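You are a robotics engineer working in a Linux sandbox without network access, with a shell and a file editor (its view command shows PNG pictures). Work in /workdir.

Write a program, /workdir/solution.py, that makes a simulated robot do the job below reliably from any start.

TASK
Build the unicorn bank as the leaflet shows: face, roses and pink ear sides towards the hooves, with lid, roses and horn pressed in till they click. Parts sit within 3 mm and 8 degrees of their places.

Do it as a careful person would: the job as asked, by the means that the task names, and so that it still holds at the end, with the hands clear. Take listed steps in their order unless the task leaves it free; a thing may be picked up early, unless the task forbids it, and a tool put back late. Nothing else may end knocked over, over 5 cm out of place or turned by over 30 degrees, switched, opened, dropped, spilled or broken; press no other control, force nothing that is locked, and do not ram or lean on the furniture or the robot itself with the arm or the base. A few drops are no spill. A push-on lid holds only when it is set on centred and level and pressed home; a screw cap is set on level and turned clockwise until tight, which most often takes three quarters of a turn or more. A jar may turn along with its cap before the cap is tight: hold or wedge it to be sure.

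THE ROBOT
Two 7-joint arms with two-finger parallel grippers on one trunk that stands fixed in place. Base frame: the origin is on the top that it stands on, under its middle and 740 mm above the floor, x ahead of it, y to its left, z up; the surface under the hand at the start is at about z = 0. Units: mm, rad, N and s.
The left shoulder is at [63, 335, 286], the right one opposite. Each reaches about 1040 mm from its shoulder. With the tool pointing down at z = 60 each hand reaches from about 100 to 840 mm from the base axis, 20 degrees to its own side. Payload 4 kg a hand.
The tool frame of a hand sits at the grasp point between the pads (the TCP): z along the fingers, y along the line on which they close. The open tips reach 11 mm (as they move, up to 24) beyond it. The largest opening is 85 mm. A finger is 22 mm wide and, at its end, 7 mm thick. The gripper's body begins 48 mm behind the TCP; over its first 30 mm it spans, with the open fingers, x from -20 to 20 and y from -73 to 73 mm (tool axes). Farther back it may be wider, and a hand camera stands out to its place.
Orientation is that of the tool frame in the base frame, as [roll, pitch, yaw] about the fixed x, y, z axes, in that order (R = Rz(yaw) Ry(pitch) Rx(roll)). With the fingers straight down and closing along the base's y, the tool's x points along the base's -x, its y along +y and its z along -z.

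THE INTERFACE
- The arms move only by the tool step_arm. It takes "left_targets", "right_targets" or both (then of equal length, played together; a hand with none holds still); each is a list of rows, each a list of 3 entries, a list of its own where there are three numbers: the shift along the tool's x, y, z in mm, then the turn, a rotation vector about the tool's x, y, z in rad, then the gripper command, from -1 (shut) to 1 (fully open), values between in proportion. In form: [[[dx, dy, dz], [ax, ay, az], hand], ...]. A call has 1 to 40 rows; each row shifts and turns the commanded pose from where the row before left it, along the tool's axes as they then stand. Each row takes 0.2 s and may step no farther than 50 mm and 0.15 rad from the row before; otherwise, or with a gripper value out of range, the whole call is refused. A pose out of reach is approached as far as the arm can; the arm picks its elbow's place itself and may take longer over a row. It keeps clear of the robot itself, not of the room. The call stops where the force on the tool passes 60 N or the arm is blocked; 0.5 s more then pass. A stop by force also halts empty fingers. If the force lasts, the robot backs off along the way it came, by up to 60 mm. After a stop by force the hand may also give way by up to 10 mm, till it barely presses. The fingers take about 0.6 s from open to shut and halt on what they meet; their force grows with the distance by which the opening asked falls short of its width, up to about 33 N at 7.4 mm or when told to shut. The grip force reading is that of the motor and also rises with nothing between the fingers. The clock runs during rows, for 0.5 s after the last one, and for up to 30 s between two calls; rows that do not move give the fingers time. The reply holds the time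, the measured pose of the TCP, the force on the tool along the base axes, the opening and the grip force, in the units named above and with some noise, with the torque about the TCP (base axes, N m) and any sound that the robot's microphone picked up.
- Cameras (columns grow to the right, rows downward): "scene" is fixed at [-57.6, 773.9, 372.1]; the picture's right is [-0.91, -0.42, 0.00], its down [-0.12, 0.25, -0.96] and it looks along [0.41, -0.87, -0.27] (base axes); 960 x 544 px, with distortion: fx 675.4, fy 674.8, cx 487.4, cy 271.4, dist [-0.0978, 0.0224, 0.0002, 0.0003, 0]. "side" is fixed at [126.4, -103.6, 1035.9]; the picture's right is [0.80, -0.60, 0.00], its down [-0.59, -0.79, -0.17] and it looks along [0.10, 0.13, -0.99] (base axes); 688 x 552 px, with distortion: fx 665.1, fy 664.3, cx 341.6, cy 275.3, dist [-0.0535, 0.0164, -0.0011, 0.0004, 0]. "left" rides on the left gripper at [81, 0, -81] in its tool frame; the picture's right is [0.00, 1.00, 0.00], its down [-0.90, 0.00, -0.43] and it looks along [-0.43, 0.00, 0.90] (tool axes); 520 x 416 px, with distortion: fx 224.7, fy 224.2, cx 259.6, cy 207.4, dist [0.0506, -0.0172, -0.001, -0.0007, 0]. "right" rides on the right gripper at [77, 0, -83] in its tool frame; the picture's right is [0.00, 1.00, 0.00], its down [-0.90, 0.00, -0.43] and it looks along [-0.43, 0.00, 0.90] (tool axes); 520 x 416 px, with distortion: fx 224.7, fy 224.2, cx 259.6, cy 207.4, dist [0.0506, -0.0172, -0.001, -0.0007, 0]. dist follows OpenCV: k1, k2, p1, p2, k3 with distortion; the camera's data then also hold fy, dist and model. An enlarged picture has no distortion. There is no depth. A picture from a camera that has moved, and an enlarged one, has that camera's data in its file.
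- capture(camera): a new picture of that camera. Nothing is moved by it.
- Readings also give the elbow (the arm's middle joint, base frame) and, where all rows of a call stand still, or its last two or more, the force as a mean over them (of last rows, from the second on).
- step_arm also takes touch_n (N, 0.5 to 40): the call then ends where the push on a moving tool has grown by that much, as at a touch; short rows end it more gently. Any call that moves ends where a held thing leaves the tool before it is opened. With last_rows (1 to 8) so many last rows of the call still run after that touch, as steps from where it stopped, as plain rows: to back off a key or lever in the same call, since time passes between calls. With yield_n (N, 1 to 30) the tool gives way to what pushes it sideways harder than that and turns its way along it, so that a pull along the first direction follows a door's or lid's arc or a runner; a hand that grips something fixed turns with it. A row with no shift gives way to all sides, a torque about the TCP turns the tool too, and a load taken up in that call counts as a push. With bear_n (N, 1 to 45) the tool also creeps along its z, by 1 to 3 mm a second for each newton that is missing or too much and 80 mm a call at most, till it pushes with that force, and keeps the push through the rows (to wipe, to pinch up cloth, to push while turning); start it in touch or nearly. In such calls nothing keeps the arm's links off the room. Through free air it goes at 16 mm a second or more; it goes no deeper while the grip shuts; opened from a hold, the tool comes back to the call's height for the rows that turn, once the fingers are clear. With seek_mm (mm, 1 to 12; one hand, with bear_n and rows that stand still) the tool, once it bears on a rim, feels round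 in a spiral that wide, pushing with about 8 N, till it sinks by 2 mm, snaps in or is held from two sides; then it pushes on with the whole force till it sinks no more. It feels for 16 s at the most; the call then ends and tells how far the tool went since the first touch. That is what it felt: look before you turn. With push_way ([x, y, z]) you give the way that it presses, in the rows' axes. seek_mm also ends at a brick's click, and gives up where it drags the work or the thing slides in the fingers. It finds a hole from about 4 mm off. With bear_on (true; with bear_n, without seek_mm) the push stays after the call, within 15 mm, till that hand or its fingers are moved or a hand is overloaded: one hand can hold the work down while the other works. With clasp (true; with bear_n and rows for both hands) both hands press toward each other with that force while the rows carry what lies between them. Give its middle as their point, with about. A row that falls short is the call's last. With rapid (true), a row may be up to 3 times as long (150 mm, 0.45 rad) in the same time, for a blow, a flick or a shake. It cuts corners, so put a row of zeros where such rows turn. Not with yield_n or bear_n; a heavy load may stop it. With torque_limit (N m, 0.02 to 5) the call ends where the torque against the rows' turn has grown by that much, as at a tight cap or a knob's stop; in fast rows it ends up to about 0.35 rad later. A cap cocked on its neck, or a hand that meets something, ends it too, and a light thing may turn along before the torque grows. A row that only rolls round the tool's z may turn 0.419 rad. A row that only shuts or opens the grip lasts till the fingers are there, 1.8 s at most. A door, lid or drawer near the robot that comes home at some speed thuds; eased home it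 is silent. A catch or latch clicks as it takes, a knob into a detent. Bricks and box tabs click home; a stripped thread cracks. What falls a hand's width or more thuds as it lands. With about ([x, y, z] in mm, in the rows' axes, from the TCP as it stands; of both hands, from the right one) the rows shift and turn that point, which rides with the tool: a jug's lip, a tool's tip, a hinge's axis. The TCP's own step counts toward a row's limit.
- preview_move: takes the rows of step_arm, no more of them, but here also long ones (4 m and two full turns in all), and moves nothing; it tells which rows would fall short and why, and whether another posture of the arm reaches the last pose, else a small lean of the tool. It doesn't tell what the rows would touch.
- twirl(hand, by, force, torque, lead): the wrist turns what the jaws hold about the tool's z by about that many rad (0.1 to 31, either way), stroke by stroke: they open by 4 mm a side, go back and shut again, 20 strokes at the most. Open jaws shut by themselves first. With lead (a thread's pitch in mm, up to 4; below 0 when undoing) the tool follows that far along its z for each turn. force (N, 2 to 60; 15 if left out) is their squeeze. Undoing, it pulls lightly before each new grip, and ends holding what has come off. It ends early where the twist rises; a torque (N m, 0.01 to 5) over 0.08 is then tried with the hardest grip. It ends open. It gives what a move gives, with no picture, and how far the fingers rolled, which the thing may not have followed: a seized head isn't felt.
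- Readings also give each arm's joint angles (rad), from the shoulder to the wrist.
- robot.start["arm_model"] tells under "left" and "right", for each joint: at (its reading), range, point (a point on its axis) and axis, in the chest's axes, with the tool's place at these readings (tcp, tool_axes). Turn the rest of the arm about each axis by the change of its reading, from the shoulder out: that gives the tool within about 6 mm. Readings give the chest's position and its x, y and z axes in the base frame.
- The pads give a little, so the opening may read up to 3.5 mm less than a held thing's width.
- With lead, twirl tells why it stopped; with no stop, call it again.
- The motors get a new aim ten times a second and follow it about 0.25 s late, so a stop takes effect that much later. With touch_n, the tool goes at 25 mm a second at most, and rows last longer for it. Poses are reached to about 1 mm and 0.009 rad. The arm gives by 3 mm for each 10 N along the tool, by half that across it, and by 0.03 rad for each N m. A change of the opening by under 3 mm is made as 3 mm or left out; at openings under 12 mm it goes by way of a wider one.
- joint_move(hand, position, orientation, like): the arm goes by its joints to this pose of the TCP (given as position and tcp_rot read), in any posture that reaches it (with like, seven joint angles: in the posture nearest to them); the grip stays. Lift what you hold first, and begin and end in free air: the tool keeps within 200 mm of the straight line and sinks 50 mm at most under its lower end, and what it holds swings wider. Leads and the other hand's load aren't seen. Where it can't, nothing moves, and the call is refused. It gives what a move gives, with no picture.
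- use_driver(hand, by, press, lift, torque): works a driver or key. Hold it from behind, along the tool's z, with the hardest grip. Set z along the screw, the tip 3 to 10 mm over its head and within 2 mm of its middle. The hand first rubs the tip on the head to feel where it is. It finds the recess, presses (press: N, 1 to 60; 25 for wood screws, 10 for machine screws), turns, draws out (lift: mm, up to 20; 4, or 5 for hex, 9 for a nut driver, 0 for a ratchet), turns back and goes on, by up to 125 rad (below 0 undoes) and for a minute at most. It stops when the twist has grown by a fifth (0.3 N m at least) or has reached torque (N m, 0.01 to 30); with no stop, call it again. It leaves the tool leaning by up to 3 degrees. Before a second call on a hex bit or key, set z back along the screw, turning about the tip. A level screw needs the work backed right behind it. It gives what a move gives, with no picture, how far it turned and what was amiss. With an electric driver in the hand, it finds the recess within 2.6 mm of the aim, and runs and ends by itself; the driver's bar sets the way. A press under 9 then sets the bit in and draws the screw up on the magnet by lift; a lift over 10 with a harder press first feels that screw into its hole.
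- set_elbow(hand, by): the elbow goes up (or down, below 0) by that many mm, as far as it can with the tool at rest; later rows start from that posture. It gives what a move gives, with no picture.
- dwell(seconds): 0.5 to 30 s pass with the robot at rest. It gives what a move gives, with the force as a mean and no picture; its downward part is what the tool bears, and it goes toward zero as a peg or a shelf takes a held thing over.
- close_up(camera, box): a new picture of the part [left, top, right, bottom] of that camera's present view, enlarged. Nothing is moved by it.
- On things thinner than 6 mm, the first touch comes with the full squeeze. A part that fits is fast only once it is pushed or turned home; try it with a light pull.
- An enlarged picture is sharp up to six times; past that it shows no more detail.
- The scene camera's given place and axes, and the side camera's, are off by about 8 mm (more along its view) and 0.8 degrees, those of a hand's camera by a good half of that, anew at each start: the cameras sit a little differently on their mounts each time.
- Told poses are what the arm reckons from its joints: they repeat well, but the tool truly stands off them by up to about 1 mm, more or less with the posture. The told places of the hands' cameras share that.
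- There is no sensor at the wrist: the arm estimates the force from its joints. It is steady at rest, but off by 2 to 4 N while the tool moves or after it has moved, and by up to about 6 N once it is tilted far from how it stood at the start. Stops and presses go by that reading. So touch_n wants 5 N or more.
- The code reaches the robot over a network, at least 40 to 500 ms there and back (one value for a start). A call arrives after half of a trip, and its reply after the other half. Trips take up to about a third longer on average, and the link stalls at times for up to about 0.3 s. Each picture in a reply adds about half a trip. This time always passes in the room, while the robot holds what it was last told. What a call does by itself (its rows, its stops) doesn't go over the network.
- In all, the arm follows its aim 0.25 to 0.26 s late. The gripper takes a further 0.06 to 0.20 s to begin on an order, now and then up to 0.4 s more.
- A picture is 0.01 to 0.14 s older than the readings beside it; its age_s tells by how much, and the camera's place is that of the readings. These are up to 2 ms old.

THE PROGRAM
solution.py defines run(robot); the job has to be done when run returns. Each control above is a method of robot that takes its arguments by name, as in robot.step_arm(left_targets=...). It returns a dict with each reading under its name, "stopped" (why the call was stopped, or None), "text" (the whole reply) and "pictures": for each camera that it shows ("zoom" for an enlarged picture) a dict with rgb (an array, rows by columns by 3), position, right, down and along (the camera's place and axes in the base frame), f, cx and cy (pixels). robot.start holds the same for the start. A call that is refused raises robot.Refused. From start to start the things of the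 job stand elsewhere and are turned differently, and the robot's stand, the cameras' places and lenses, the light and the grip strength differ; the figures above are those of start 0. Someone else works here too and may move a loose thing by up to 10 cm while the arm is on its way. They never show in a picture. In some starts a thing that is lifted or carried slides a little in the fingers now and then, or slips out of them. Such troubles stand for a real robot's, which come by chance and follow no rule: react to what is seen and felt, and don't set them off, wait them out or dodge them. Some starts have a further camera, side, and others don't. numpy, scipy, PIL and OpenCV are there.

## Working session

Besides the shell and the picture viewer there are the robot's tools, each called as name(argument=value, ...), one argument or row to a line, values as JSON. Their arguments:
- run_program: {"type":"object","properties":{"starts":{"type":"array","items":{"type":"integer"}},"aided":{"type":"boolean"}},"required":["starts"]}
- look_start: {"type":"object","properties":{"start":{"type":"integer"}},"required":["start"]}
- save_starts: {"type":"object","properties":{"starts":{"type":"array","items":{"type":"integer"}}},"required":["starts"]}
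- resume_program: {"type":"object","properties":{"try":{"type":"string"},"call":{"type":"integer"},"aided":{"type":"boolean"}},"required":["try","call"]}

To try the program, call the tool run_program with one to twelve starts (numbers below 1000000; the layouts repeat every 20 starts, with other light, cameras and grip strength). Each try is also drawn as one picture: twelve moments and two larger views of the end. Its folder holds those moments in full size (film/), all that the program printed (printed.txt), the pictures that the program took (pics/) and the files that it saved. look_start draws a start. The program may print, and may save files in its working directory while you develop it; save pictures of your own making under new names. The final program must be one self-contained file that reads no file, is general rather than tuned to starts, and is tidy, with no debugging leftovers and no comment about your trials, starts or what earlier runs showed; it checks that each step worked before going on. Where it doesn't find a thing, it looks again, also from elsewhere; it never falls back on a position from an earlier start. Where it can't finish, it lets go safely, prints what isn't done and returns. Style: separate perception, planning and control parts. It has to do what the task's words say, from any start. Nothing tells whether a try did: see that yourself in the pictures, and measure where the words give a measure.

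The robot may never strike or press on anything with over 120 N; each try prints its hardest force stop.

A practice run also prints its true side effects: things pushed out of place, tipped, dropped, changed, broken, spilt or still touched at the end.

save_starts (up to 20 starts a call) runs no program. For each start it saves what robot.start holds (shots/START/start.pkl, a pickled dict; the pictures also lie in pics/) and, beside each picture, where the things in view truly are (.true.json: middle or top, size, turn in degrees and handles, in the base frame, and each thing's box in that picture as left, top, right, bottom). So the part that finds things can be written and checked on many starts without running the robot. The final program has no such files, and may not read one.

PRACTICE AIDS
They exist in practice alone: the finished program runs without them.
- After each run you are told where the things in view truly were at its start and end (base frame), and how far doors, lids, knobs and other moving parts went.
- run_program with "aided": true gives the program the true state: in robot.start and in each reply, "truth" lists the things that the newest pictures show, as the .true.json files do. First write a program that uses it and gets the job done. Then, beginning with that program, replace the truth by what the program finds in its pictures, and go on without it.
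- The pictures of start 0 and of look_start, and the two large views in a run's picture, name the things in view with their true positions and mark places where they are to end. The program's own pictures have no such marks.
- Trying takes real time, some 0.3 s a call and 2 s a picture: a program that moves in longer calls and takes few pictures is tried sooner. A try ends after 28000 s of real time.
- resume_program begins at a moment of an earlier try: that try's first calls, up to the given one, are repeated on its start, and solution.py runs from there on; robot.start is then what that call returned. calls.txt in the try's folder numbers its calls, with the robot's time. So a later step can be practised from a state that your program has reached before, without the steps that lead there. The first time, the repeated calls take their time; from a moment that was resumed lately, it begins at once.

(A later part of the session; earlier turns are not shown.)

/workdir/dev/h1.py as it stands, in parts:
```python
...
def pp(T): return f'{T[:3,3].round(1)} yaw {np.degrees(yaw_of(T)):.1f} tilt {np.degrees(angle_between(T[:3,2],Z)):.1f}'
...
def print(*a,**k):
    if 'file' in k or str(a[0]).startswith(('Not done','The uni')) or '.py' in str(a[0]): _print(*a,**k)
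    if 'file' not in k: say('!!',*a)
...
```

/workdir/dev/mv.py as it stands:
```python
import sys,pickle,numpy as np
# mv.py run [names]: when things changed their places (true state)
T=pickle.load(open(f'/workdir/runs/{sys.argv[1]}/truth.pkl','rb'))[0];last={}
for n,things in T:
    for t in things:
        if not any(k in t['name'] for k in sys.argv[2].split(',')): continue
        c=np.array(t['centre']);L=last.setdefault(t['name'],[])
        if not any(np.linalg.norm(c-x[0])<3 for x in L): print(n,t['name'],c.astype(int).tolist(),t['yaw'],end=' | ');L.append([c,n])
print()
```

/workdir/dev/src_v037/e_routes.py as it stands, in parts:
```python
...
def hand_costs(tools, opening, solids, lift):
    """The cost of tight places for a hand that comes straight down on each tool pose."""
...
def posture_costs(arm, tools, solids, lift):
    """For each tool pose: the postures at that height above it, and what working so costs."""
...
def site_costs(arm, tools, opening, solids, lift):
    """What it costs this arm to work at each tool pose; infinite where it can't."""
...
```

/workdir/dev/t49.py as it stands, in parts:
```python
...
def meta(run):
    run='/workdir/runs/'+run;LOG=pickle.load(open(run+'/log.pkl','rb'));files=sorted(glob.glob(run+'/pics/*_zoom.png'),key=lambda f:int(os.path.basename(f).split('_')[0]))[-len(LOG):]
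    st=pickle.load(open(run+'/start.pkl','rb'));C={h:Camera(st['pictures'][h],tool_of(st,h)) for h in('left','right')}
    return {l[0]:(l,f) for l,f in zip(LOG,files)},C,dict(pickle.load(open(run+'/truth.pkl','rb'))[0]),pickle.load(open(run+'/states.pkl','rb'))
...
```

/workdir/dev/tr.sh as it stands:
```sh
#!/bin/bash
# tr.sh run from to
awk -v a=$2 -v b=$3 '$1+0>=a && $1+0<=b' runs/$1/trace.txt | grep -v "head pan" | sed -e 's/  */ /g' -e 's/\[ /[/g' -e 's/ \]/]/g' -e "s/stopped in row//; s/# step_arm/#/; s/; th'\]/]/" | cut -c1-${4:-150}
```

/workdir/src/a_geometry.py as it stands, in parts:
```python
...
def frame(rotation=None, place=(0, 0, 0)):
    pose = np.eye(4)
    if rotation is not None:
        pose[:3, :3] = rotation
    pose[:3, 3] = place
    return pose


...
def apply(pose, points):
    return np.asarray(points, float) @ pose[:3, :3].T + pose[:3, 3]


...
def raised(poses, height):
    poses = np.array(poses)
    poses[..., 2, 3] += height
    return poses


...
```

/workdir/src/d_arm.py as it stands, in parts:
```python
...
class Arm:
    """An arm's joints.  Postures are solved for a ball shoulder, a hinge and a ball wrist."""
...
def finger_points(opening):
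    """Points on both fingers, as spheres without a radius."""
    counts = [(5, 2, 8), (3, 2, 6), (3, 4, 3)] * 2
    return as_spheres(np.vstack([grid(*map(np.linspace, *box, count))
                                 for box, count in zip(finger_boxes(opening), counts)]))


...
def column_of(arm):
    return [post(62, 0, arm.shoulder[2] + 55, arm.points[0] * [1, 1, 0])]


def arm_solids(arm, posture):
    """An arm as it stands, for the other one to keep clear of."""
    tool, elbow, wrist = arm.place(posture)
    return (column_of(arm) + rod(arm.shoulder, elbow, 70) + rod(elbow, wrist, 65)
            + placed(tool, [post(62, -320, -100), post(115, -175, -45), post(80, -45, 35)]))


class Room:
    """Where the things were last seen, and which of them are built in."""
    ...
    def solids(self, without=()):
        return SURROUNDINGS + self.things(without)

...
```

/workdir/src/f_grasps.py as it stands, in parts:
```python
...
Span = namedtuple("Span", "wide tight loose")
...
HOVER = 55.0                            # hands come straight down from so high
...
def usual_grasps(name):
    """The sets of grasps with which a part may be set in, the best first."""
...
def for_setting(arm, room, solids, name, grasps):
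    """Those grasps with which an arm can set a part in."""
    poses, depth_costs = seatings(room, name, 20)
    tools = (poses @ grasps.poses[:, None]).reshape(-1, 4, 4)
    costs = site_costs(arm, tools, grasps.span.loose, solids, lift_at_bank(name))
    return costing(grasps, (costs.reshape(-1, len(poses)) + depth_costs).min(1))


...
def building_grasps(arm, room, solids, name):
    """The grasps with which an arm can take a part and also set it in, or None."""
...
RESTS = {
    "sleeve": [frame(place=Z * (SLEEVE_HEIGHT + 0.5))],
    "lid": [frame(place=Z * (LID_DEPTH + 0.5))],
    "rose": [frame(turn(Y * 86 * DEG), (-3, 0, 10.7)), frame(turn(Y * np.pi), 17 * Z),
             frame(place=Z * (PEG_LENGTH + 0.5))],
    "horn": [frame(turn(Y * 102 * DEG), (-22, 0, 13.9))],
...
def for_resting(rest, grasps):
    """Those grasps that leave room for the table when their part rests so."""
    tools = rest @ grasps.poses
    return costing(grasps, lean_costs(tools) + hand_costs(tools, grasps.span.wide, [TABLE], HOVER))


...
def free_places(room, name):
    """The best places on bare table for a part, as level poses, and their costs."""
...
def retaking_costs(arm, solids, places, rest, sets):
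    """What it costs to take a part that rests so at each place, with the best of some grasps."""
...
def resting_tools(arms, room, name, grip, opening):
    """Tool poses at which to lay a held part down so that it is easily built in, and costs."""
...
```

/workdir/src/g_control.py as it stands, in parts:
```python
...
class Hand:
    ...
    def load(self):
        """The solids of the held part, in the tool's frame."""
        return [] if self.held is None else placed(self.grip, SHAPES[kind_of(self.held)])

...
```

```bash
cd /workdir; sed -n '/advance.*pink/,/ 319 !!/p' runs/046_start82/trace.txt | cut -c1-150 | grep -v "confirm\|#\|leave" | head -70; dev/tr.sh 046_start82 940 985 | cut -c1-150 | head -30
```

```text
 128 advance left pink [602s]
 130  fit pink [139.9 -21.9   6.6] yaw 8.2 tilt 85.7 [-0.62  0.78  0.08] 0.76 [ 0.7 -0.   3.2]
 132  fit pink [140.  -22.    9.6] yaw 5.9 tilt 86.4 [-0.62  0.78  0.06] 0.79 [0.6 0.  0.2]
 132   building_grasps None 4.5s
 132   building_grasps None 2.5s
 132   shifting_grasps (188, 2.3, 30) 1.9s
 132 pick left pink [638s]
 134  grasp [-0.11  0.17 12.82] point [-0.47  0.73  0.5 ] cam [-0.27  0.42 -0.87] tilt 34
 144 lay_down left [673s]
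 153  fit pink [ 172.8 -279.1    9.5] yaw -0.8 tilt 85.7 [-0.86 -0.5   0.07] 0.93 [ 0.4 -0.7  0.3]
 156  fit pink [ 172.6 -279.1    9.1] yaw -7.5 tilt 85.1 [-0.86 -0.5   0.09] 0.84 [ 0.6 -0.6  0.7]
 156   building_grasps None 3.0s
 156   building_grasps None 1.5s
 156   shifting_grasps (88, 2.4, 30) 1.1s
 156 pick left pink [765s]
 160  grasp [-2.51 -1.92 10.91] point [-0.77 -0.59  0.26] cam [-0.21 -0.16 -0.97] tilt 20
 168 lay_down left [809s]
 177  fit pink [ 172.  -277.8    9. ] yaw 2.5 tilt 85.5 [-0.83 -0.55  0.08] 0.91 [0.1 0.1 0.8]
 180  fit pink [ 171.9 -277.8    9.3] yaw -5.1 tilt 85.3 [-0.83 -0.55  0.08] 0.9 [0.2 0.1 0.5]
 180   building_grasps None 2.3s
 180   building_grasps None 1.0s
 180   shifting_grasps (100, 2.3, 30) 0.7s
 180 pick left pink [909s]
 184  grasp [-2.47 -1.97 10.91] point [-0.75 -0.6   0.26] cam [-0.2  -0.16 -0.97] tilt 20
 192 lay_down left [958s]
 201  fit pink [ 172.5 -278.4    9.1] yaw -10.6 tilt 85.9 [-0.84 -0.53  0.07] 0.93 [ 0.6 -0.3  0.7]
 204  fit pink [ 172.4 -278.5   10. ] yaw -13.4 tilt 84.9 [-0.84 -0.54  0.09] 0.87 [ 0.7 -0.2 -0.2]
 204   building_grasps None 3.6s
 204   building_grasps None 1.5s
 204   shifting_grasps (125, 2.2, 30) 0.7s
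 204 pick left pink [1014s]
 208  grasp [-3.24 -3.35 12.91] point [-0.67 -0.69  0.26] cam [-0.18 -0.19 -0.97] tilt 20
 216 lay_down left [1038s]
 223 !! pink rose: the left hand has no grasp for it
 223 advance left pink [1083s]
 225  fit pink [ 172.3 -278.     9. ] yaw 2.3 tilt 85.7 [-0.83 -0.56  0.07] 0.96 [ 0.8 -0.6  0.8]
 228  fit pink [ 172.3 -278.     9.4] yaw 4.3 tilt 85.5 [-0.83 -0.56  0.08] 0.95 [ 0.8 -0.6  0.5]
 228   building_grasps None 3.1s
 228   building_grasps None 1.7s
 228   shifting_grasps (102, 2.3, 30) 1.2s
 228 pick left pink [1118s]
 232  grasp [-2.75 -1.56 10.91] point [-0.84 -0.48  0.26] cam [-0.22 -0.13 -0.97] tilt 20
 240 lay_down left [1154s]
 249  fit pink [ 172.7 -279.7    9.2] yaw -2.4 tilt 85.5 [-0.89 -0.44  0.08] 0.93 [ 0.5 -0.2  0.6]
 252  fit pink [ 172.7 -279.7    9.3] yaw -8.1 tilt 85.5 [-0.89 -0.44  0.08] 0.92 [ 0.5 -0.2  0.5]
 252   building_grasps None 3.1s
 252   building_grasps None 1.5s
 252   shifting_grasps (92, 2.3, 30) 1.0s
 252 pick left pink [1236s]
 256  grasp [-2.61 -1.78 10.91] point [-0.8  -0.54  0.26] cam [-0.21 -0.15 -0.97] tilt 20
 264 lay_down left [1273s]
 273  fit pink [ 172.5 -278.7    9. ] yaw -1.1 tilt 85.6 [-0.88 -0.47  0.08] 0.93 [ 0.7 -0.1  0.8]
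 276  fit pink [ 172.5 -278.7    9.3] yaw -9.6 tilt 85.4 [-0.88 -0.47  0.08] 0.95 [ 0.7 -0.1  0.5]
 276   building_grasps None 6.5s
 276   building_grasps None 3.1s
 276   shifting_grasps (91, 2.3, 30) 2.4s
 276 pick left pink [1363s]
 280  grasp [-2.51 -1.92 10.91] point [-0.77 -0.59  0.26] cam [-0.21 -0.16 -0.97] tilt 20
 288 lay_down left [1400s]
 297  fit pink [ 172.6 -278.     9.1] yaw 0.2 tilt 85.7 [-0.88 -0.46  0.08] 0.95 [ 0.6 -0.8  0.7]
 300  fit pink [ 172.6 -278.     9.5] yaw 6.4 tilt 85.4 [-0.88 -0.46  0.08] 0.92 [ 0.6 -0.8  0.3]
 300   building_grasps None 6.4s
 300   building_grasps None 3.2s
 300   shifting_grasps (99, 2.3, 30) 2.0s
 300 pick left pink [1487s]
 304  grasp [-2.95 -1.14 10.91] point [-0.9  -0.35  0.26] cam [-0.24 -0.09 -0.97] tilt 20
 312 lay_down left [1525s]
 319 !! pink rose: the left hand has no grasp for it
 319 advance right pink [1577s]
 324  fit pink [ 173.3 -278.9    8.7] yaw -13.8 tilt 85.7 [-0.88 -0.47  0.07] 0.9 [-0.1  0.1  1.1]
 941 check left ['blue', 'yellow', 'left ear', 'right ear', 'horn'] [4052s]
 944 fit lid [282.9 102.7 93.5] yaw -89.6 tilt 0.0 0.94 [1.1 -0.7 -0.1]
 944 seated blue 1.0
 944 seated yellow 1.0
 944 seated left ear (array([-0. , -0.14, 0.41]), array([0.13, -0.09, 0.07]))
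 944 seated right ear (array([0. , -0.08, 0.15]), array([0.41, 0.05, -0.]))
 944 seated horn 0.8125
 944 advance right pink [4058s]
 948 fit pink [171.8 -278.8 8.9] yaw 3.5 tilt 85.3 [-0.83 -0.56 0.08] 0.94 [0.3 0.2 0.9]
 950 fit pink [171.8 -278.8 9.3] yaw 8.0 tilt 85.4 [-0.83 -0.56 0.08] 0.93 [0.2 0.2 0.5]
 950 building_grasps None 3.2s
 950 building_grasps None 5.4s
 950 shifting_grasps (39, 3.4, 30) 0.8s
 950 pick right pink [4091s]
 952 grasp [-0.18 -0.09 8.82] point [-0.78 -0.38 0.5] cam [-0.45 -0.22 -0.87] tilt 35
 953 confirm [-0.03 -0.08 -0.]
 960 leave right open 19.2 12.3 tips 9.4 [1.1 0.8 4.3]
 962 lay_down right [4125s]
 967 leave right open 30.4 0.1 tips 11.5 [2. 0.7 1.6]
 971 fit pink [344.8 -283.5 8.1] yaw 14.0 tilt 85.8 [-0. 1. 0.07] 0.9 [0.2 -0. 1.7]
 973 fit pink [344.8 -283.6 9.1] yaw 10.5 tilt 85.4 [0.02 1. 0.08] 0.7 [0.1 0.1 0.7]
 973 building_grasps (3, 6.5, 30) 4.0s
 973 pick right pink [4235s]
 974 grasp [-0.25 -1.22 5.25] point [0.14 0.69 -0.71] cam [-0.14 -0.69 -0.71] tilt 40
 975 confirm [-0.3 -0.12 0.]
 980 leave right open 22.0 12.0 tips 10.6 [3.6 -0.5 2.3]
 982 set_in right pink [4260s]
 983 held pink [0.38 0.82 0.5] [-1.1 -0.2 1.1] op 22.0 sh 0.98 0.99
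```

```bash
cd /workdir/dev; cat > t69.py <<'E'
from t49 import *
def setup(run,label,n):
    st=[x for l,x in meta(run)[3] if l==label and x['n']==n][0]
    S=pickle.load(open(f'/workdir/runs/{run}/start.pkl','rb'));chest=frame(np.transpose(S["chest axes"]), S["chest position"])
    room=Room();room.poses=st['poses'];room.built=st['built']
    arms=[Arm(S['arm_model'][s],chest) for s in('left','right')]
    return st,room,arms
if __name__=='__main__':
    st,room,arms=setup('046_start98','lay_down',431)
    h=st['hands'][0];grip,posture,span=h[5],h[7],Span(*h[8]);print(posture,pp(h[2]),span,inverse(grip)[:3,2])
    tools,costs=resting_tools(arms,room,'horn',grip,span.wide);print(np.isfinite(costs).sum(),np.sort(costs)[:10])
    sol=room.solids(['horn'])+arm_solids(arms[1],st['hands'][1][7])
    p,w=posture_costs(arms[0],tools,sol,HOVER);print(np.isfinite(w.min(1)).sum())
    hc=hand_costs(tools,span.wide,sol+column_of(arms[0]),HOVER);print(np.isfinite(hc).sum(),np.isfinite(hc+w.min(1)+costs).sum())
    tot=hc+w.min(1)+costs
    for i in tot.argsort()[:10]: print(pp(tools[i]),tot[i])
    print([apply(t,finger_points(span.wide)[:,:3])[:,2].min() for t in tools[:1]],pp(tools[0]))
    print({k:v[:3,3].round() for k,v in room.poses.items()})
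E
python3 t69.py
```

```text
[ 1.182  0.806 -0.398  1.449  0.609  0.977  2.721] [ 213.01 -208.8    96.36] yaw 70.2 tilt 167.8 Span(wide=30, tight=16.4, loose=24) [ 0.258 -0.931  0.259]
360 [8.455 8.467 8.468 8.482 8.524 8.535 8.543 8.548 8.621 8.637]
0
52 0
[ 188.31 -385.29   35.05] yaw -0.2 tilt 177.0 inf
[ 190.69 -393.6    35.05] yaw 29.8 tilt 177.0 inf
[ 196.91 -399.6    35.05] yaw 59.8 tilt 177.0 inf
[ 205.29 -401.69   35.05] yaw 89.8 tilt 177.0 inf
[ 213.6  -399.31   35.05] yaw 119.8 tilt 177.0 inf
[ 219.6  -393.09   35.05] yaw 149.8 tilt 177.0 inf
[ 221.69 -384.71   35.05] yaw 179.8 tilt 177.0 inf
[ 219.31 -376.4    35.05] yaw -150.2 tilt 177.0 inf
[ 213.09 -370.4    35.05] yaw -120.2 tilt 177.0 inf
[ 204.71 -368.31   35.05] yaw -90.2 tilt 177.0 inf
[np.float64(12.118131688805864)] [ 188.31 -385.29   35.05] yaw -0.2 tilt 177.0
{'cup': array([313.,  35.,  -1.]), 'rack': array([ 288., -172.,    0.]), 'board': array([287., 260.,  -0.]), 'leaflet': array([504.,  35.,   0.]), 'sleeve': array([313.,  36.,  88.]), 'lid': array([313.,  35.,  94.]), 'left ear': array([313.,  65.,  95.]), 'right ear': array([329.,   9.,  94.]), 'horn': array([ 216., -203.,   22.]), 'blue': array([284.,  53.,  94.]), 'pink': array([280.,  25.,  94.]), 'yellow': array([298.,   4.,  94.])}
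```

```bash
cd /workdir/dev; cat > t70.py <<'E'
from t69 import *
st,room,arms=setup('046_start82','lay_down',168)
name='pink';h=st['hands'][0];grip,posture,span=h[5],h[7],Span(*h[8])
places,pc=free_places(room,name)
print(np.unique(places[:,:2,3],axis=0).tolist())
rest=RESTS['rose'][0];solids=room.solids([name])
for arm in arms:
    sets=[for_setting(arm,room,solids,name,g) for g in usual_grasps(name)]
    g=for_resting(rest,sets[0]);print('set',len(sets[0].costs),'rest',len(g.costs),np.sort(g.costs)[:5])
    r=retaking_costs(arm,solids,places,rest,sets);print(np.isfinite(r).sum(),np.sort(r)[:5])
tools,costs=resting_tools(arms,room,name,grip,span.wide)
sol=solids+arm_solids(arms[1],st['hands'][1][7])
tot=costs+site_costs(arms[0],tools,span.wide,sol,HOVER)
for i in tot.argsort()[:6]: P=tools[i]@grip;print(i//360,P[:3,3],P[:3,2],costs[i],tot[i])
i=tot.argmin();P=tools[i]@grip
for dz in(0,-.7,-1.4):
  room.poses[name]=raised(P,dz)
  print(dz,[ (lambda b:b and (len(b.costs),b.costs.min()))(building_grasps(a,room,solids,name)) for a in arms])
print({k:v[:3,3].round() for k,v in room.poses.items()})
E
python3 t70.py
```

```text
[[170.0, -455.0], [170.0, -420.0], [170.0, -385.0], [170.0, -350.0], [170.0, -315.0], [170.0, -280.0], [205.0, -455.0], [205.0, -420.0], [205.0, -385.0], [205.0, -350.0], [205.0, -315.0], [205.0, -280.0], [240.0, -455.0], [240.0, -420.0], [240.0, -385.0], [240.0, -350.0], [240.0, -315.0], [240.0, -280.0], [275.0, -455.0], [275.0, -420.0], [275.0, -385.0], [275.0, -350.0], [275.0, -315.0], [275.0, -280.0], [310.0, -420.0], [310.0, -385.0], [310.0, -350.0], [310.0, -315.0], [345.0, -385.0], [345.0, -350.0]]
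set 71 rest 58 [2.605 2.625 2.649 2.67  2.676]
160 [3.945 3.952 3.957 3.958 3.96 ]
set 71 rest 58 [2.833 2.875 2.896 2.907 2.908]
83 [4.369 4.382 4.384 4.388 4.396]
0 [ 172.598 -278.5     10.7  ] [-0.864 -0.499  0.07 ] 4.120040264688837 5.306278414880521
0 [ 173.  -280.    10.7] [-0.998  0.     0.07 ] 4.0206900858082255 5.337955649655502
0 [ 207.598 -278.5     10.7  ] [-0.864 -0.499  0.07 ] 4.290876016229072 5.481562028866382
0 [ 208.  -280.    10.7] [-0.998  0.     0.07 ] 4.185125424420068 5.5596871679009805
0 [ 171.5   -277.402   10.7  ] [-0.499 -0.864  0.07 ] 4.3704308711885185 5.649706529246979
0 [ 242.598 -278.5     10.7  ] [-0.864 -0.499  0.07 ] 4.537655898950918 5.748078157236618
0 [(69, np.float64(3.178352613406523)), None]
-0.7 [(59, np.float64(3.252354832985116)), None]
-1.4 [(51, np.float64(3.3293992798771397)), None]
{'cup': array([282., 101.,   0.]), 'rack': array([ 274., -106.,   -0.]), 'board': array([284., 329.,  -0.]), 'leaflet': array([411.,  71.,   0.]), 'sleeve': array([282., 101.,  89.]), 'lid': array([283., 101.,  94.]), 'left ear': array([314., -51.,  21.]), 'right ear': array([ 314., -106.,   21.]), 'horn': array([328.,  32.,  14.]), 'blue': array([ 361., -196.,   11.]), 'pink': array([ 173., -278.,    9.]), 'yellow': array([ 355., -247.,   11.])}
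```

```bash
cd /workdir; dev/tr.sh 046_start83 185 224 | cut -c1-150 | grep -v "# step" ; echo; dev/tr.sh 046_start83 445 490 | cut -c1-150| grep -v "# step"; echo; dev/tr.sh 046_start83 505 605 | cut -c1-150| grep -v "# step"
```

```text
 186 set_in right blue [800s]
 187 held blue [0.12 -0.02 0.18] [-0. -1. 0.1] op 21.1 sh 0.98 0.79
 192 fit lid [340.6 162.3 94.1] yaw -102.9 tilt 0.1 0.78 [0.4 0.7 -0.7]
 193 held blue [0.03 -0.02 -0.12] [0.1 0.8 -0.2] op 21.1 sh 0.97 0.82
 193 insert slant 72 true-est part [-0.5 0.3 -0.8] bank [0.8 0.1 -0.7]
 196 # [' 9 (right hand): TOUCH]
 196 peck False depth 4.0 off [1.6 0.4 5.] open 21.6
 199 # [' 8 (right hand): TOUCH]
 199 peck False depth 4.0 off [-1. 0.1 4.8] open 21.6
 202 # [' 10 (right hand): TOUCH; t']
 202 peck False depth 4.0 off [2.8 -0.7 3.4] open 21.6
 205 # [' 9 (right hand): TOUCH]
 205 peck False depth 4.0 off [0.7 -1.1 4.] open 21.6
 208 # [' 9 (right hand): TOUCH]
 208 peck False depth 4.0 off [3.2 -0.5 3.2] open 21.6
 211 # [' 7 (right hand): TOUCH]
 211 peck False depth 4.0 off [0.5 1.6 5.4] open 21.6
 214 # [' 8 (right hand): TOUCH]
 214 peck False depth 4.0 off [-2.7 0.8 5.2] open 21.6
 218 peck False depth 4.0 off [3.9 1.3 3.2] open 21.6
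 221 # [' 9 (right hand): TOUCH]
 221 peck False depth 4.0 off [-2.4 -1.3 5.2] open 21.6
 221 !! blue rose: it does not go in
 221 leave right open 21.6 14.0 tips 112.0 [-0.7 -1.5 -1.5]
 223 lay_down right [951s]
 223 refused joint_move was refused: it found no way there; nothing moved

 451 leave left open 19.5 16.5 tips 17.0 [-0.3 0.4 -0.3]
 453 set_in left horn [1779s]
 454 held horn [-0.33 -0.85 -0.3] [0.1 0.5 -0.3] op 19.2 sh 0.99 0.85
 459 fit lid [341. 159.5 94.] yaw -98.6 tilt 0.0 0.71 [-0. 0.5 -0.6]
 460 held horn [0.02 0.01 0.06] [-0. -0. 0.1] op 19.2 sh 0.94 0.68
 460 insert slant 71 true-est part [0.4 0.9 -1.2] bank [0.2 0.5 -0.6]
 463 # [' 8 (left hand): TOUCH; the']
 463 peck False depth 7.0 off [1. 0.5 5.8] open 19.5
 466 # [' 7 (left hand): TOUCH; the']
 466 peck False depth 7.0 off [3. -1.1 6.6] open 19.5
 469 # [' 8 (left hand): TOUCH; the']
 469 peck False depth 7.0 off [-0.4 0.1 5.6] open 19.5
 472 # [' 8 (left hand): TOUCH; the']
 472 peck False depth 7.0 off [2.7 0.5 6.6] open 19.5
 475 # [' 8 (left hand): TOUCH; the']
 475 peck False depth 7.0 off [0.3 -1.4 6.8] open 19.5
 478 # [' 8 (left hand): TOUCH; the']
 478 peck False depth 7.0 off [-2.2 -0.2 5.6] open 19.5
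 481 # [' 7 (left hand): TOUCH; the']
 481 peck False depth 7.0 off [4.8 0.3 6.5] open 19.5
 484 # [' 8 (left hand): TOUCH; the']
 484 peck False depth 7.0 off [-0.7 1.8 7.3] open 19.5
 487 # [' 7 (left hand): TOUCH; the']
 487 peck False depth 7.0 off [1.9 1.7 6.4] open 19.5
 487 !! horn: it does not go in
 487 leave left open 19.5 16.6 tips 125.8 [-0.8 -1.5 -1.2]
 489 lay_down left [1915s]

 505 fit horn [402. -244.5 13.1] yaw -6.3 tilt 101.4 [-0.98 -0. -0.2] 0.58 [0.7 -0.4 -0.3]
 505 building_grasps None 31.3s
 505 building_grasps (17, 8.5, 30) 36.3s
 505 !! horn: the right hand has no grasp for it
 505 advance left horn [2111s]
 511 fit horn [402.9 -244.4 12.2] yaw 9.7 tilt 102.4 [-0.98 0. -0.22] 0.86 [-0.2 -0.6 1.]
 514 fit horn [402.4 -244.4 14.8] yaw 14.3 tilt 101.8 [-0.98 -0. -0.2] 0.65 [0.3 -0.6 -1.8]
 514 building_grasps (13, 8.0, 30) 21.8s
 514 pick left horn [2185s]
 516 grasp [-3.07 0.78 27.12] point [-0.91 0.23 -0.34] cam [0.33 -0.08 -0.94] tilt 32
 517 confirm [-0.3 -1.18 0.]
 521 # [' 1 (left hand): the held thing left the tool; the commanded pose is now the measured one']
 523 leave left open 16.3 16.6 tips 7.1 [0. -1.5 -1.3]
 524 # [' 4 (left hand): the held thing left the tool; the commanded pose is now the measured one']
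 525 !! horn: it has left the fingers
 525 survey ['horn'] [2227s]
 539 read 6 board [331 389 0]; cup [342 163 0] -96; leaflet [526 174 0]; rack [325 -49 0] -93
 542 fit horn [0. 0. 0.] yaw 0.0 tilt 0.0 [0. 0. 1.] 0.0 [382. -245. -16.2]
 548 read 8 board [331 389 0]; cup [342 160 0] -97; horn [408 -247 14]; leaflet [526 174 0]; rack [325 -49 0] -92
 548 advance left horn [2310s]
 553 fit horn [405.5 -245.1 10.] yaw -6.1 tilt 102.9 [-0.97 0.01 -0.22] 0.77 [0.2 -0.1 3.4]
 555 fit horn [405.5 -244.8 14.3] yaw -50.1 tilt 101.8 [-0.98 0.01 -0.2] 0.55 [0.2 -0.4 -1.4]
 555 building_grasps (9, 8.5, 30) 34.0s
 555 pick left horn [2372s]
 558 grasp [-0.13 -0.15 15.18] point [-0.56 -0.66 -0.5] cam [0.32 0.38 -0.87] tilt 42
 559 confirm [-0.27 -0.77 0.]
 566 leave left open 19.5 16.3 tips 11.2 [0.4 -1.7 -1.7]
 568 set_in left horn [2421s]
 569 held horn [0.29 -0.36 0.09] [0.1 0.3 -0.2] op 19.5 sh 0.99 0.84
 571 refused joint_move was refused: it found no way there; nothing moved
 578 fit lid [342.6 158.9 95.] yaw -100.9 tilt 0.0 0.88 [-0.6 0.1 -1.6]
 579 held horn [0.13 -0.03 -0.] [-0.1 0.1 0.1] op 19.5 sh 0.90 0.72
 579 insert slant 60 true-est part [-0.2 0.3 -1.4] bank [-0.5 0.3 -1.6]
 583 peck True depth 5.5 off [1.1 -0.1 -0.5] open 19.5
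 585 leave left open 24.0 0.1 tips 115.6 [0.2 -1.1 -3.7]
 587 check left ['horn'] [2503s]
 591 fit lid [343.4 161.2 94.2] yaw -99.0 tilt 0.0 0.94 [-0.4 -0.2 -0.8]
 591 seated horn 0.875
 591 press left horn [2515s]
 596 # ['heard: snap', ' 19 (left hand): TOUCH]
 596 leave left open 0.0 27.2 tips 152.3 [0.1 -2.2 1.]
 598 check left ['pink', 'blue', 'yellow', 'left ear', 'right ear', 'horn'] [2539s]
 601 fit lid [342.8 161.3 94.2] yaw -99.1 tilt 0.0 0.94 [0.2 -0.3 -0.8]
 601 seated pink 1.0
 601 seated blue 1.0
 601 seated yellow 1.0
 601 seated left ear (array([0.04, 0.23, 0.05]), array([0.15, -0.03, 0.09]))
 601 seated right ear (array([-0.02, -0.09, 0.6]), array([0.33, -0.1 , -0.04]))
 601 seated horn 0.9375
 602 !! The unicorn bank is built.
 602 end [2549s]
```

```bash
cd /workdir; cat > dev/pk.py <<'E'
import glob,re,collections,sys
D=collections.defaultdict(list)
for f in sorted(sum([glob.glob(f'/workdir/runs/{p}_start*/trace.txt') for p in sys.argv[1:]],[])):
    name=None;P=[]
    def fin():
        if P and name in('rose','horn'): D[name,round(sl/5)*5,P[0][1]].append(len(P)*(1 if P[-1][0] else -1))
        if P and name in('rose','horn') and len(P)>1: print(f.split('/')[3],name,sl,P[0][1],te,' '.join(f'{"+" if p[0] else ""}{p[2]}' for p in P[:6]))
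        P.clear()
    for l in open(f):
        m=re.search(r' set_in \w+ (.*) \[',l)
        if m: fin();name=m.group(1);name='rose' if name in('pink','blue','yellow') else name.split()[-1]
        m=re.search(r'insert slant (\d+)(.*)',l)
        if m: sl=int(m.group(1));te=re.sub(r'\s+',' ',m.group(2)).replace('true-est ','')
        m=re.search(r' peck (\w+) depth (\S+) off (\[.*\])',l)
        if m: P.append((m.group(1)=='True',float(m.group(2)),re.sub(r'\s+',',',m.group(3).replace('[ ','[').replace(' ]',']'))))
    fin()
for k in sorted(D): print(k,sorted(collections.Counter(D[k]).items()))
E
python3 dev/pk.py 043 046
```

```text
043_start60 horn 51 7.0  part [0.6 0.9 0.6] bank [0.8 0.2 0.7] [1.3,0.4,5.7] [-0.6,-0.5,7.2] [2.4,-0.1,7.2] +[-0.5,0.9,-0.4]
043_start64 rose 72 7.0  part [-3.2 -0.6 -1.1] bank [ 0.6 -0.5 0.5] [1.3,-0.1,7.8] [-0.8,-0.1,7.9] +[2.7,-0.2,0.8]
043_start66 horn 68 7.0  part [-3.1 -0.5 -1.6] bank [0.3 0.1 3.1] [1.1,-0.,10.5] [-0.7,-0.5,10.7] +[3.2,0.5,2.8]
043_start69 horn 49 7.0  part [-6. 0.6 0.3] bank [0.5 0.4 0. ] [1.7,-0.3,4.6] [-0.3,0.2,5.3] [2.8,0.2,5.2]
043_start70 rose 41 7.0  part [ 0. -0.1 -0.3] bank [-0.8 0.5 -0.3] [2.,-0.2,6.4] +[-0.9,-0.2,0.1]
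043_start70 horn 66 4.0  part [-4.5 -0.5 -1.5] bank [ 1. -0.5 0.1] [1.1,0.3,5.2] [-0.6,-0.6,5.3] [3.3,0.,5.3] [1.2,-1.3,5.2] [-1.6,1.3,5.2] [1.6,1.5,5.2]
043_start73 horn 66 4.0  part [-6.8 -0.1 -1.3] bank [-0.4 0.2 4. ] [1.4,1.1,7.9] [0.,-0.7,8.3] [2.,-0.7,8.5] [-0.8,0.3,8.3] [3.9,0.4,8.2] [-2.7,-0.2,8.2]
043_start75 rose 54 7.0  part [-0.3 0.8 -0.7] bank [-1.2 0.9 -0.2] [0.9,-0.6,7.2] [2.1,0.8,7.3] +[-0.7,0.6,0.3]
046_start81 rose 72 7.0  part [ 1.9 0.2 -0.8] bank [ 0.3 -0.2 -0.2] [0.8,0.3,6.3] [3.2,0.1,6.9] +[-1.4,-0.4,1.2]
046_start83 rose 72 4.0  part [-0.5 0.3 -0.8] bank [ 0.8 0.1 -0.7] [1.6,0.4,5.] [-1.,0.1,4.8] [2.8,-0.7,3.4] [0.7,-1.1,4.] [3.2,-0.5,3.2] [0.5,1.6,5.4]
046_start83 horn 71 7.0  part [ 0.4 0.9 -1.2] bank [ 0.2 0.5 -0.6] [1.,0.5,5.8] [3.,-1.1,6.6] [-0.4,0.1,5.6] [2.7,0.5,6.6] [0.3,-1.4,6.8] [-2.2,-0.2,5.6]
046_start94 horn 70 7.0  part [-0.3 0.3 -0.3] bank [ 3.4 -0.1 -1.3] [1.1,-0.3,5.4] [-0.7,0.5,4.8] +[3.5,-0.1,-0.1]
046_start96 horn 32 7.0  part [ 0.6 -0. -0.3] bank [ 0.5 -0. -1. ] [1.6,1.,5.1] [-0.3,-0.8,5.3] [2.6,-0.1,5.] [-1.4,0.9,5.3] [1.7,-0.6,5.1] +[4.3,-0.4,-0.2]
('horn', 30, 7.0) [(6, 1)]
('horn', 40, 7.0) [(1, 4)]
('horn', 50, 5.5) [(1, 1)]
('horn', 50, 7.0) [(-3, 1), (4, 1)]
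('horn', 60, 4.0) [(1, 1)]
('horn', 60, 5.5) [(1, 1)]
('horn', 60, 7.0) [(1, 1)]
('horn', 65, 4.0) [(-7, 1), (8, 1)]
('horn', 70, 4.0) [(1, 3)]
('horn', 70, 7.0) [(-9, 1), (1, 4), (3, 2)]
('rose', 40, 7.0) [(2, 1)]
('rose', 45, 4.0) [(1, 2)]
('rose', 45, 5.5) [(1, 1)]
('rose', 45, 7.0) [(1, 8)]
('rose', 55, 7.0) [(1, 1), (3, 1)]
('rose', 60, 4.0) [(1, 1)]
('rose', 60, 7.0) [(1, 13)]
('rose', 65, 7.0) [(1, 2)]
('rose', 70, 4.0) [(-9, 1), (1, 3)]
('rose', 70, 5.5) [(1, 3)]
('rose', 70, 7.0) [(1, 25), (3, 2)]
('rose', 75, 5.5) [(1, 1)]
('rose', 75, 7.0) [(1, 8)]
```

```bash
cd /workdir; dev/tr.sh 046_start81 355 680 | cut -c1-170 | grep -v "# step\|read\|seated" | head -90; python3 dev/mv.py 046_start81 "foam ear" 2>&1 | tail -12
```

```text
 356 check right ['left ear'] [1474s]
 359 fit lid [327.6 -21.5 93.3] yaw -86.3 tilt 0.0 0.86 [0.4 0.5 0.1]
 359 advance right right ear [1483s]
 361 fit right ear [363.9 -254.8 22.2] yaw -90.6 tilt 0.2 0.85 [1.1 -0.3 -1.]
 363 fit right ear [365.3 -255. 20.] yaw -89.2 tilt 0.3 0.75 [-0.2 -0. 1.2]
 363 building_grasps (30, 3.1, 18) 0.3s
 363 pick right right ear [1501s]
 365 grasp [0. 0. 9.97] point [0. 0. -1.] cam [1. 0. 0.] tilt 0
 366 confirm [0. 0. 0.]
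 371 leave right open 3.2 34.6 tips 29.0 [1. 2. 1.2]
 373 # [' 3 (right hand): the held thing left the tool; the commanded pose is now the measured one']
 373 !! right ear: it has left the fingers
 373 survey ['right ear'] [1527s]
 406 fit right ear [366.3 -256. 19.4] yaw -89.6 tilt 6.9 0.74 [0.1 1.1 1.]
 406 advance right right ear [1678s]
 409 fit right ear [368.3 -255.3 23.7] yaw 92.2 tilt 2.6 0.62 [0.1 0.8 -3.5]
 412 fit right ear [368.4 -251. 22.6] yaw -83.4 tilt 10.4 0.17 [0.1 -1.6 -2.1]
 412 !! right ear: the right ear is not where it was seen
 412 survey ['right ear'] [1711s]
 445 fit right ear [365.9 -256.2 20.5] yaw -89.6 tilt 6.8 0.74 [0.5 1.2 -0.2]
 445 advance right right ear [1862s]
 448 fit right ear [368.2 -255. 23.9] yaw 92.2 tilt 2.7 0.62 [0.3 0.4 -3.7]
 451 fit right ear [367. -252.5 23.5] yaw -82.7 tilt 9.5 0.19 [1. -0.3 -3.]
 451 !! right ear: the right ear is not where it was seen
 451 survey ['right ear'] [1895s]
 510 fit right ear [366.5 -254.9 21.7] yaw -90.0 tilt 6.8 0.75 [-0.1 -0.1 -1.4]
 510 advance right right ear [2166s]
 512 fit right ear [369. -255.2 23.2] yaw 92.9 tilt 4.0 0.65 [-0.1 0.5 -2.9]
 515 fit right ear [368.6 -253.8 18.] yaw -85.1 tilt 8.6 0.2 [0. 0.7 2.4]
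 515 !! right ear: the right ear is not where it was seen
 515 survey ['right ear'] [2195s]
 581 !! right ear: not found on the table: right ear
 581 advance left right ear [2495s]
 581 !! right ear: the right ear has not been seen
 581 survey ['right ear'] [2495s]
 594 advance right right ear [2563s]
 597 fit right ear [364.6 -255.2 22.7] yaw -90.3 tilt 7.1 0.88 [1.7 0.2 -2.3]
 599 fit right ear [366. -255.6 20.3] yaw -89.3 tilt 7.2 0.74 [0.3 0.6 0.]
 599 building_grasps (30, 2.9, 18) 0.1s
 599 pick right right ear [2594s]
 601 grasp [-0. 0. 9.97] point [0. 0. -1.] cam [1. 0. -0.] tilt 7
 602 confirm [0. 0. 0.]
 607 leave right open 3.2 35.3 tips 29.0 [0. 1.8 -0.4]
 609 set_in right right ear [2624s]
 613 fit lid [328.1 -21.6 94.7] yaw -86.4 tilt 0.0 0.99 [-0.1 0.6 -1.3]
 616 # [' 17 (right hand): TOUCH; t']
 617 sounded -2.5
 617 insert slant 0 true-est part [58.1 4. -14.6] bank [0.6 0.1 -1.3]
 621 peck True depth 10.0 off [0.2 -0.1 -0.5] open 3.2
 623 leave right open 14.0 0.1 tips 102.7 [1.4 0. -0.3]
 625 check right ['right ear'] [2683s]
 628 fit lid [327.5 -21.7 93.7] yaw -86.2 tilt 0.0 0.83 [0.5 0.7 -0.3]
 628 advance right horn [2705s]
 631 fit horn [192.7 -243.7 9.2] yaw 4.9 tilt 79.8 [0.96 -0.23 0.18] 0.84 [0.1 0.4 0.6]
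 633 fit horn [193.2 -243.8 9.8] yaw -19.2 tilt 80.8 [0.96 -0.24 0.16] 0.63 [-0.4 0.5 0.3]
 633 building_grasps (58, 7.2, 30) 27.3s
 633 pick right horn [2757s]
 635 grasp [-1.17 -0.37 21.27] point [0.61 0.19 -0.77] cam [-0.73 -0.23 -0.64] tilt 42
 636 confirm [0.16 0.19 -0.01]
 642 leave right open 16.4 18.2 tips 14.2 [2.1 3.4 0.5]
 644 set_in right horn [2838s]
 645 held horn [0.32 0.36 0.02] [0.3 0.2 -0.3] op 16.4 sh 0.98 0.78
 650 fit lid [327.4 -21.4 93.7] yaw -86.2 tilt 0.0 0.63 [0.6 0.4 -0.3]
 651 held horn [-0.02 0.09 0.12] [-0.2 -0.4 0.1] op 16.4 sh 0.99 0.87
 651 insert slant 40 true-est part [-0.4 0.1 0.1] bank [0.5 0.5 -0.3]
 655 peck True depth 7.0 off [1.1 -0. 0.5] open 16.8
 657 leave right open 23.7 0.0 tips 120.3 [1.2 -1.8 1.2]
 659 check right ['horn'] [2898s]
 662 fit lid [327.4 -21.3 93.7] yaw -86.5 tilt 0.0 0.85 [0.6 0.3 -0.3]
 662 press right horn [2907s]
 667 # ['heard: snap', ' 20 (right hand): TOUCH; t']
 667 leave right open 0.0 32.1 tips 151.8 [2.1 0.6 2.5]
 669 check left ['pink', 'blue', 'yellow', 'left ear', 'right ear', 'horn'] [2931s]
 675 fit lid [327.5 -20.8 93.4] yaw -86.5 tilt 0.0 0.81 [0.5 -0.2 -0.]
 677 !! The unicorn bank is built.
 677 end [2959s]
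6 foam ear [365, -200, 35] -90.0 | 6 foam ear [365, -255, 35] -90.0 | 343 foam ear [334, -32, 175] -87.0 | 359 foam ear [336, 8, 108] -86.0 | 375 foam ear [368, -255, 34] -90.0 | 612 foam ear [378, -11, 175] -88.0 | 628 foam ear [339, -50, 108] -86.0 | 
```

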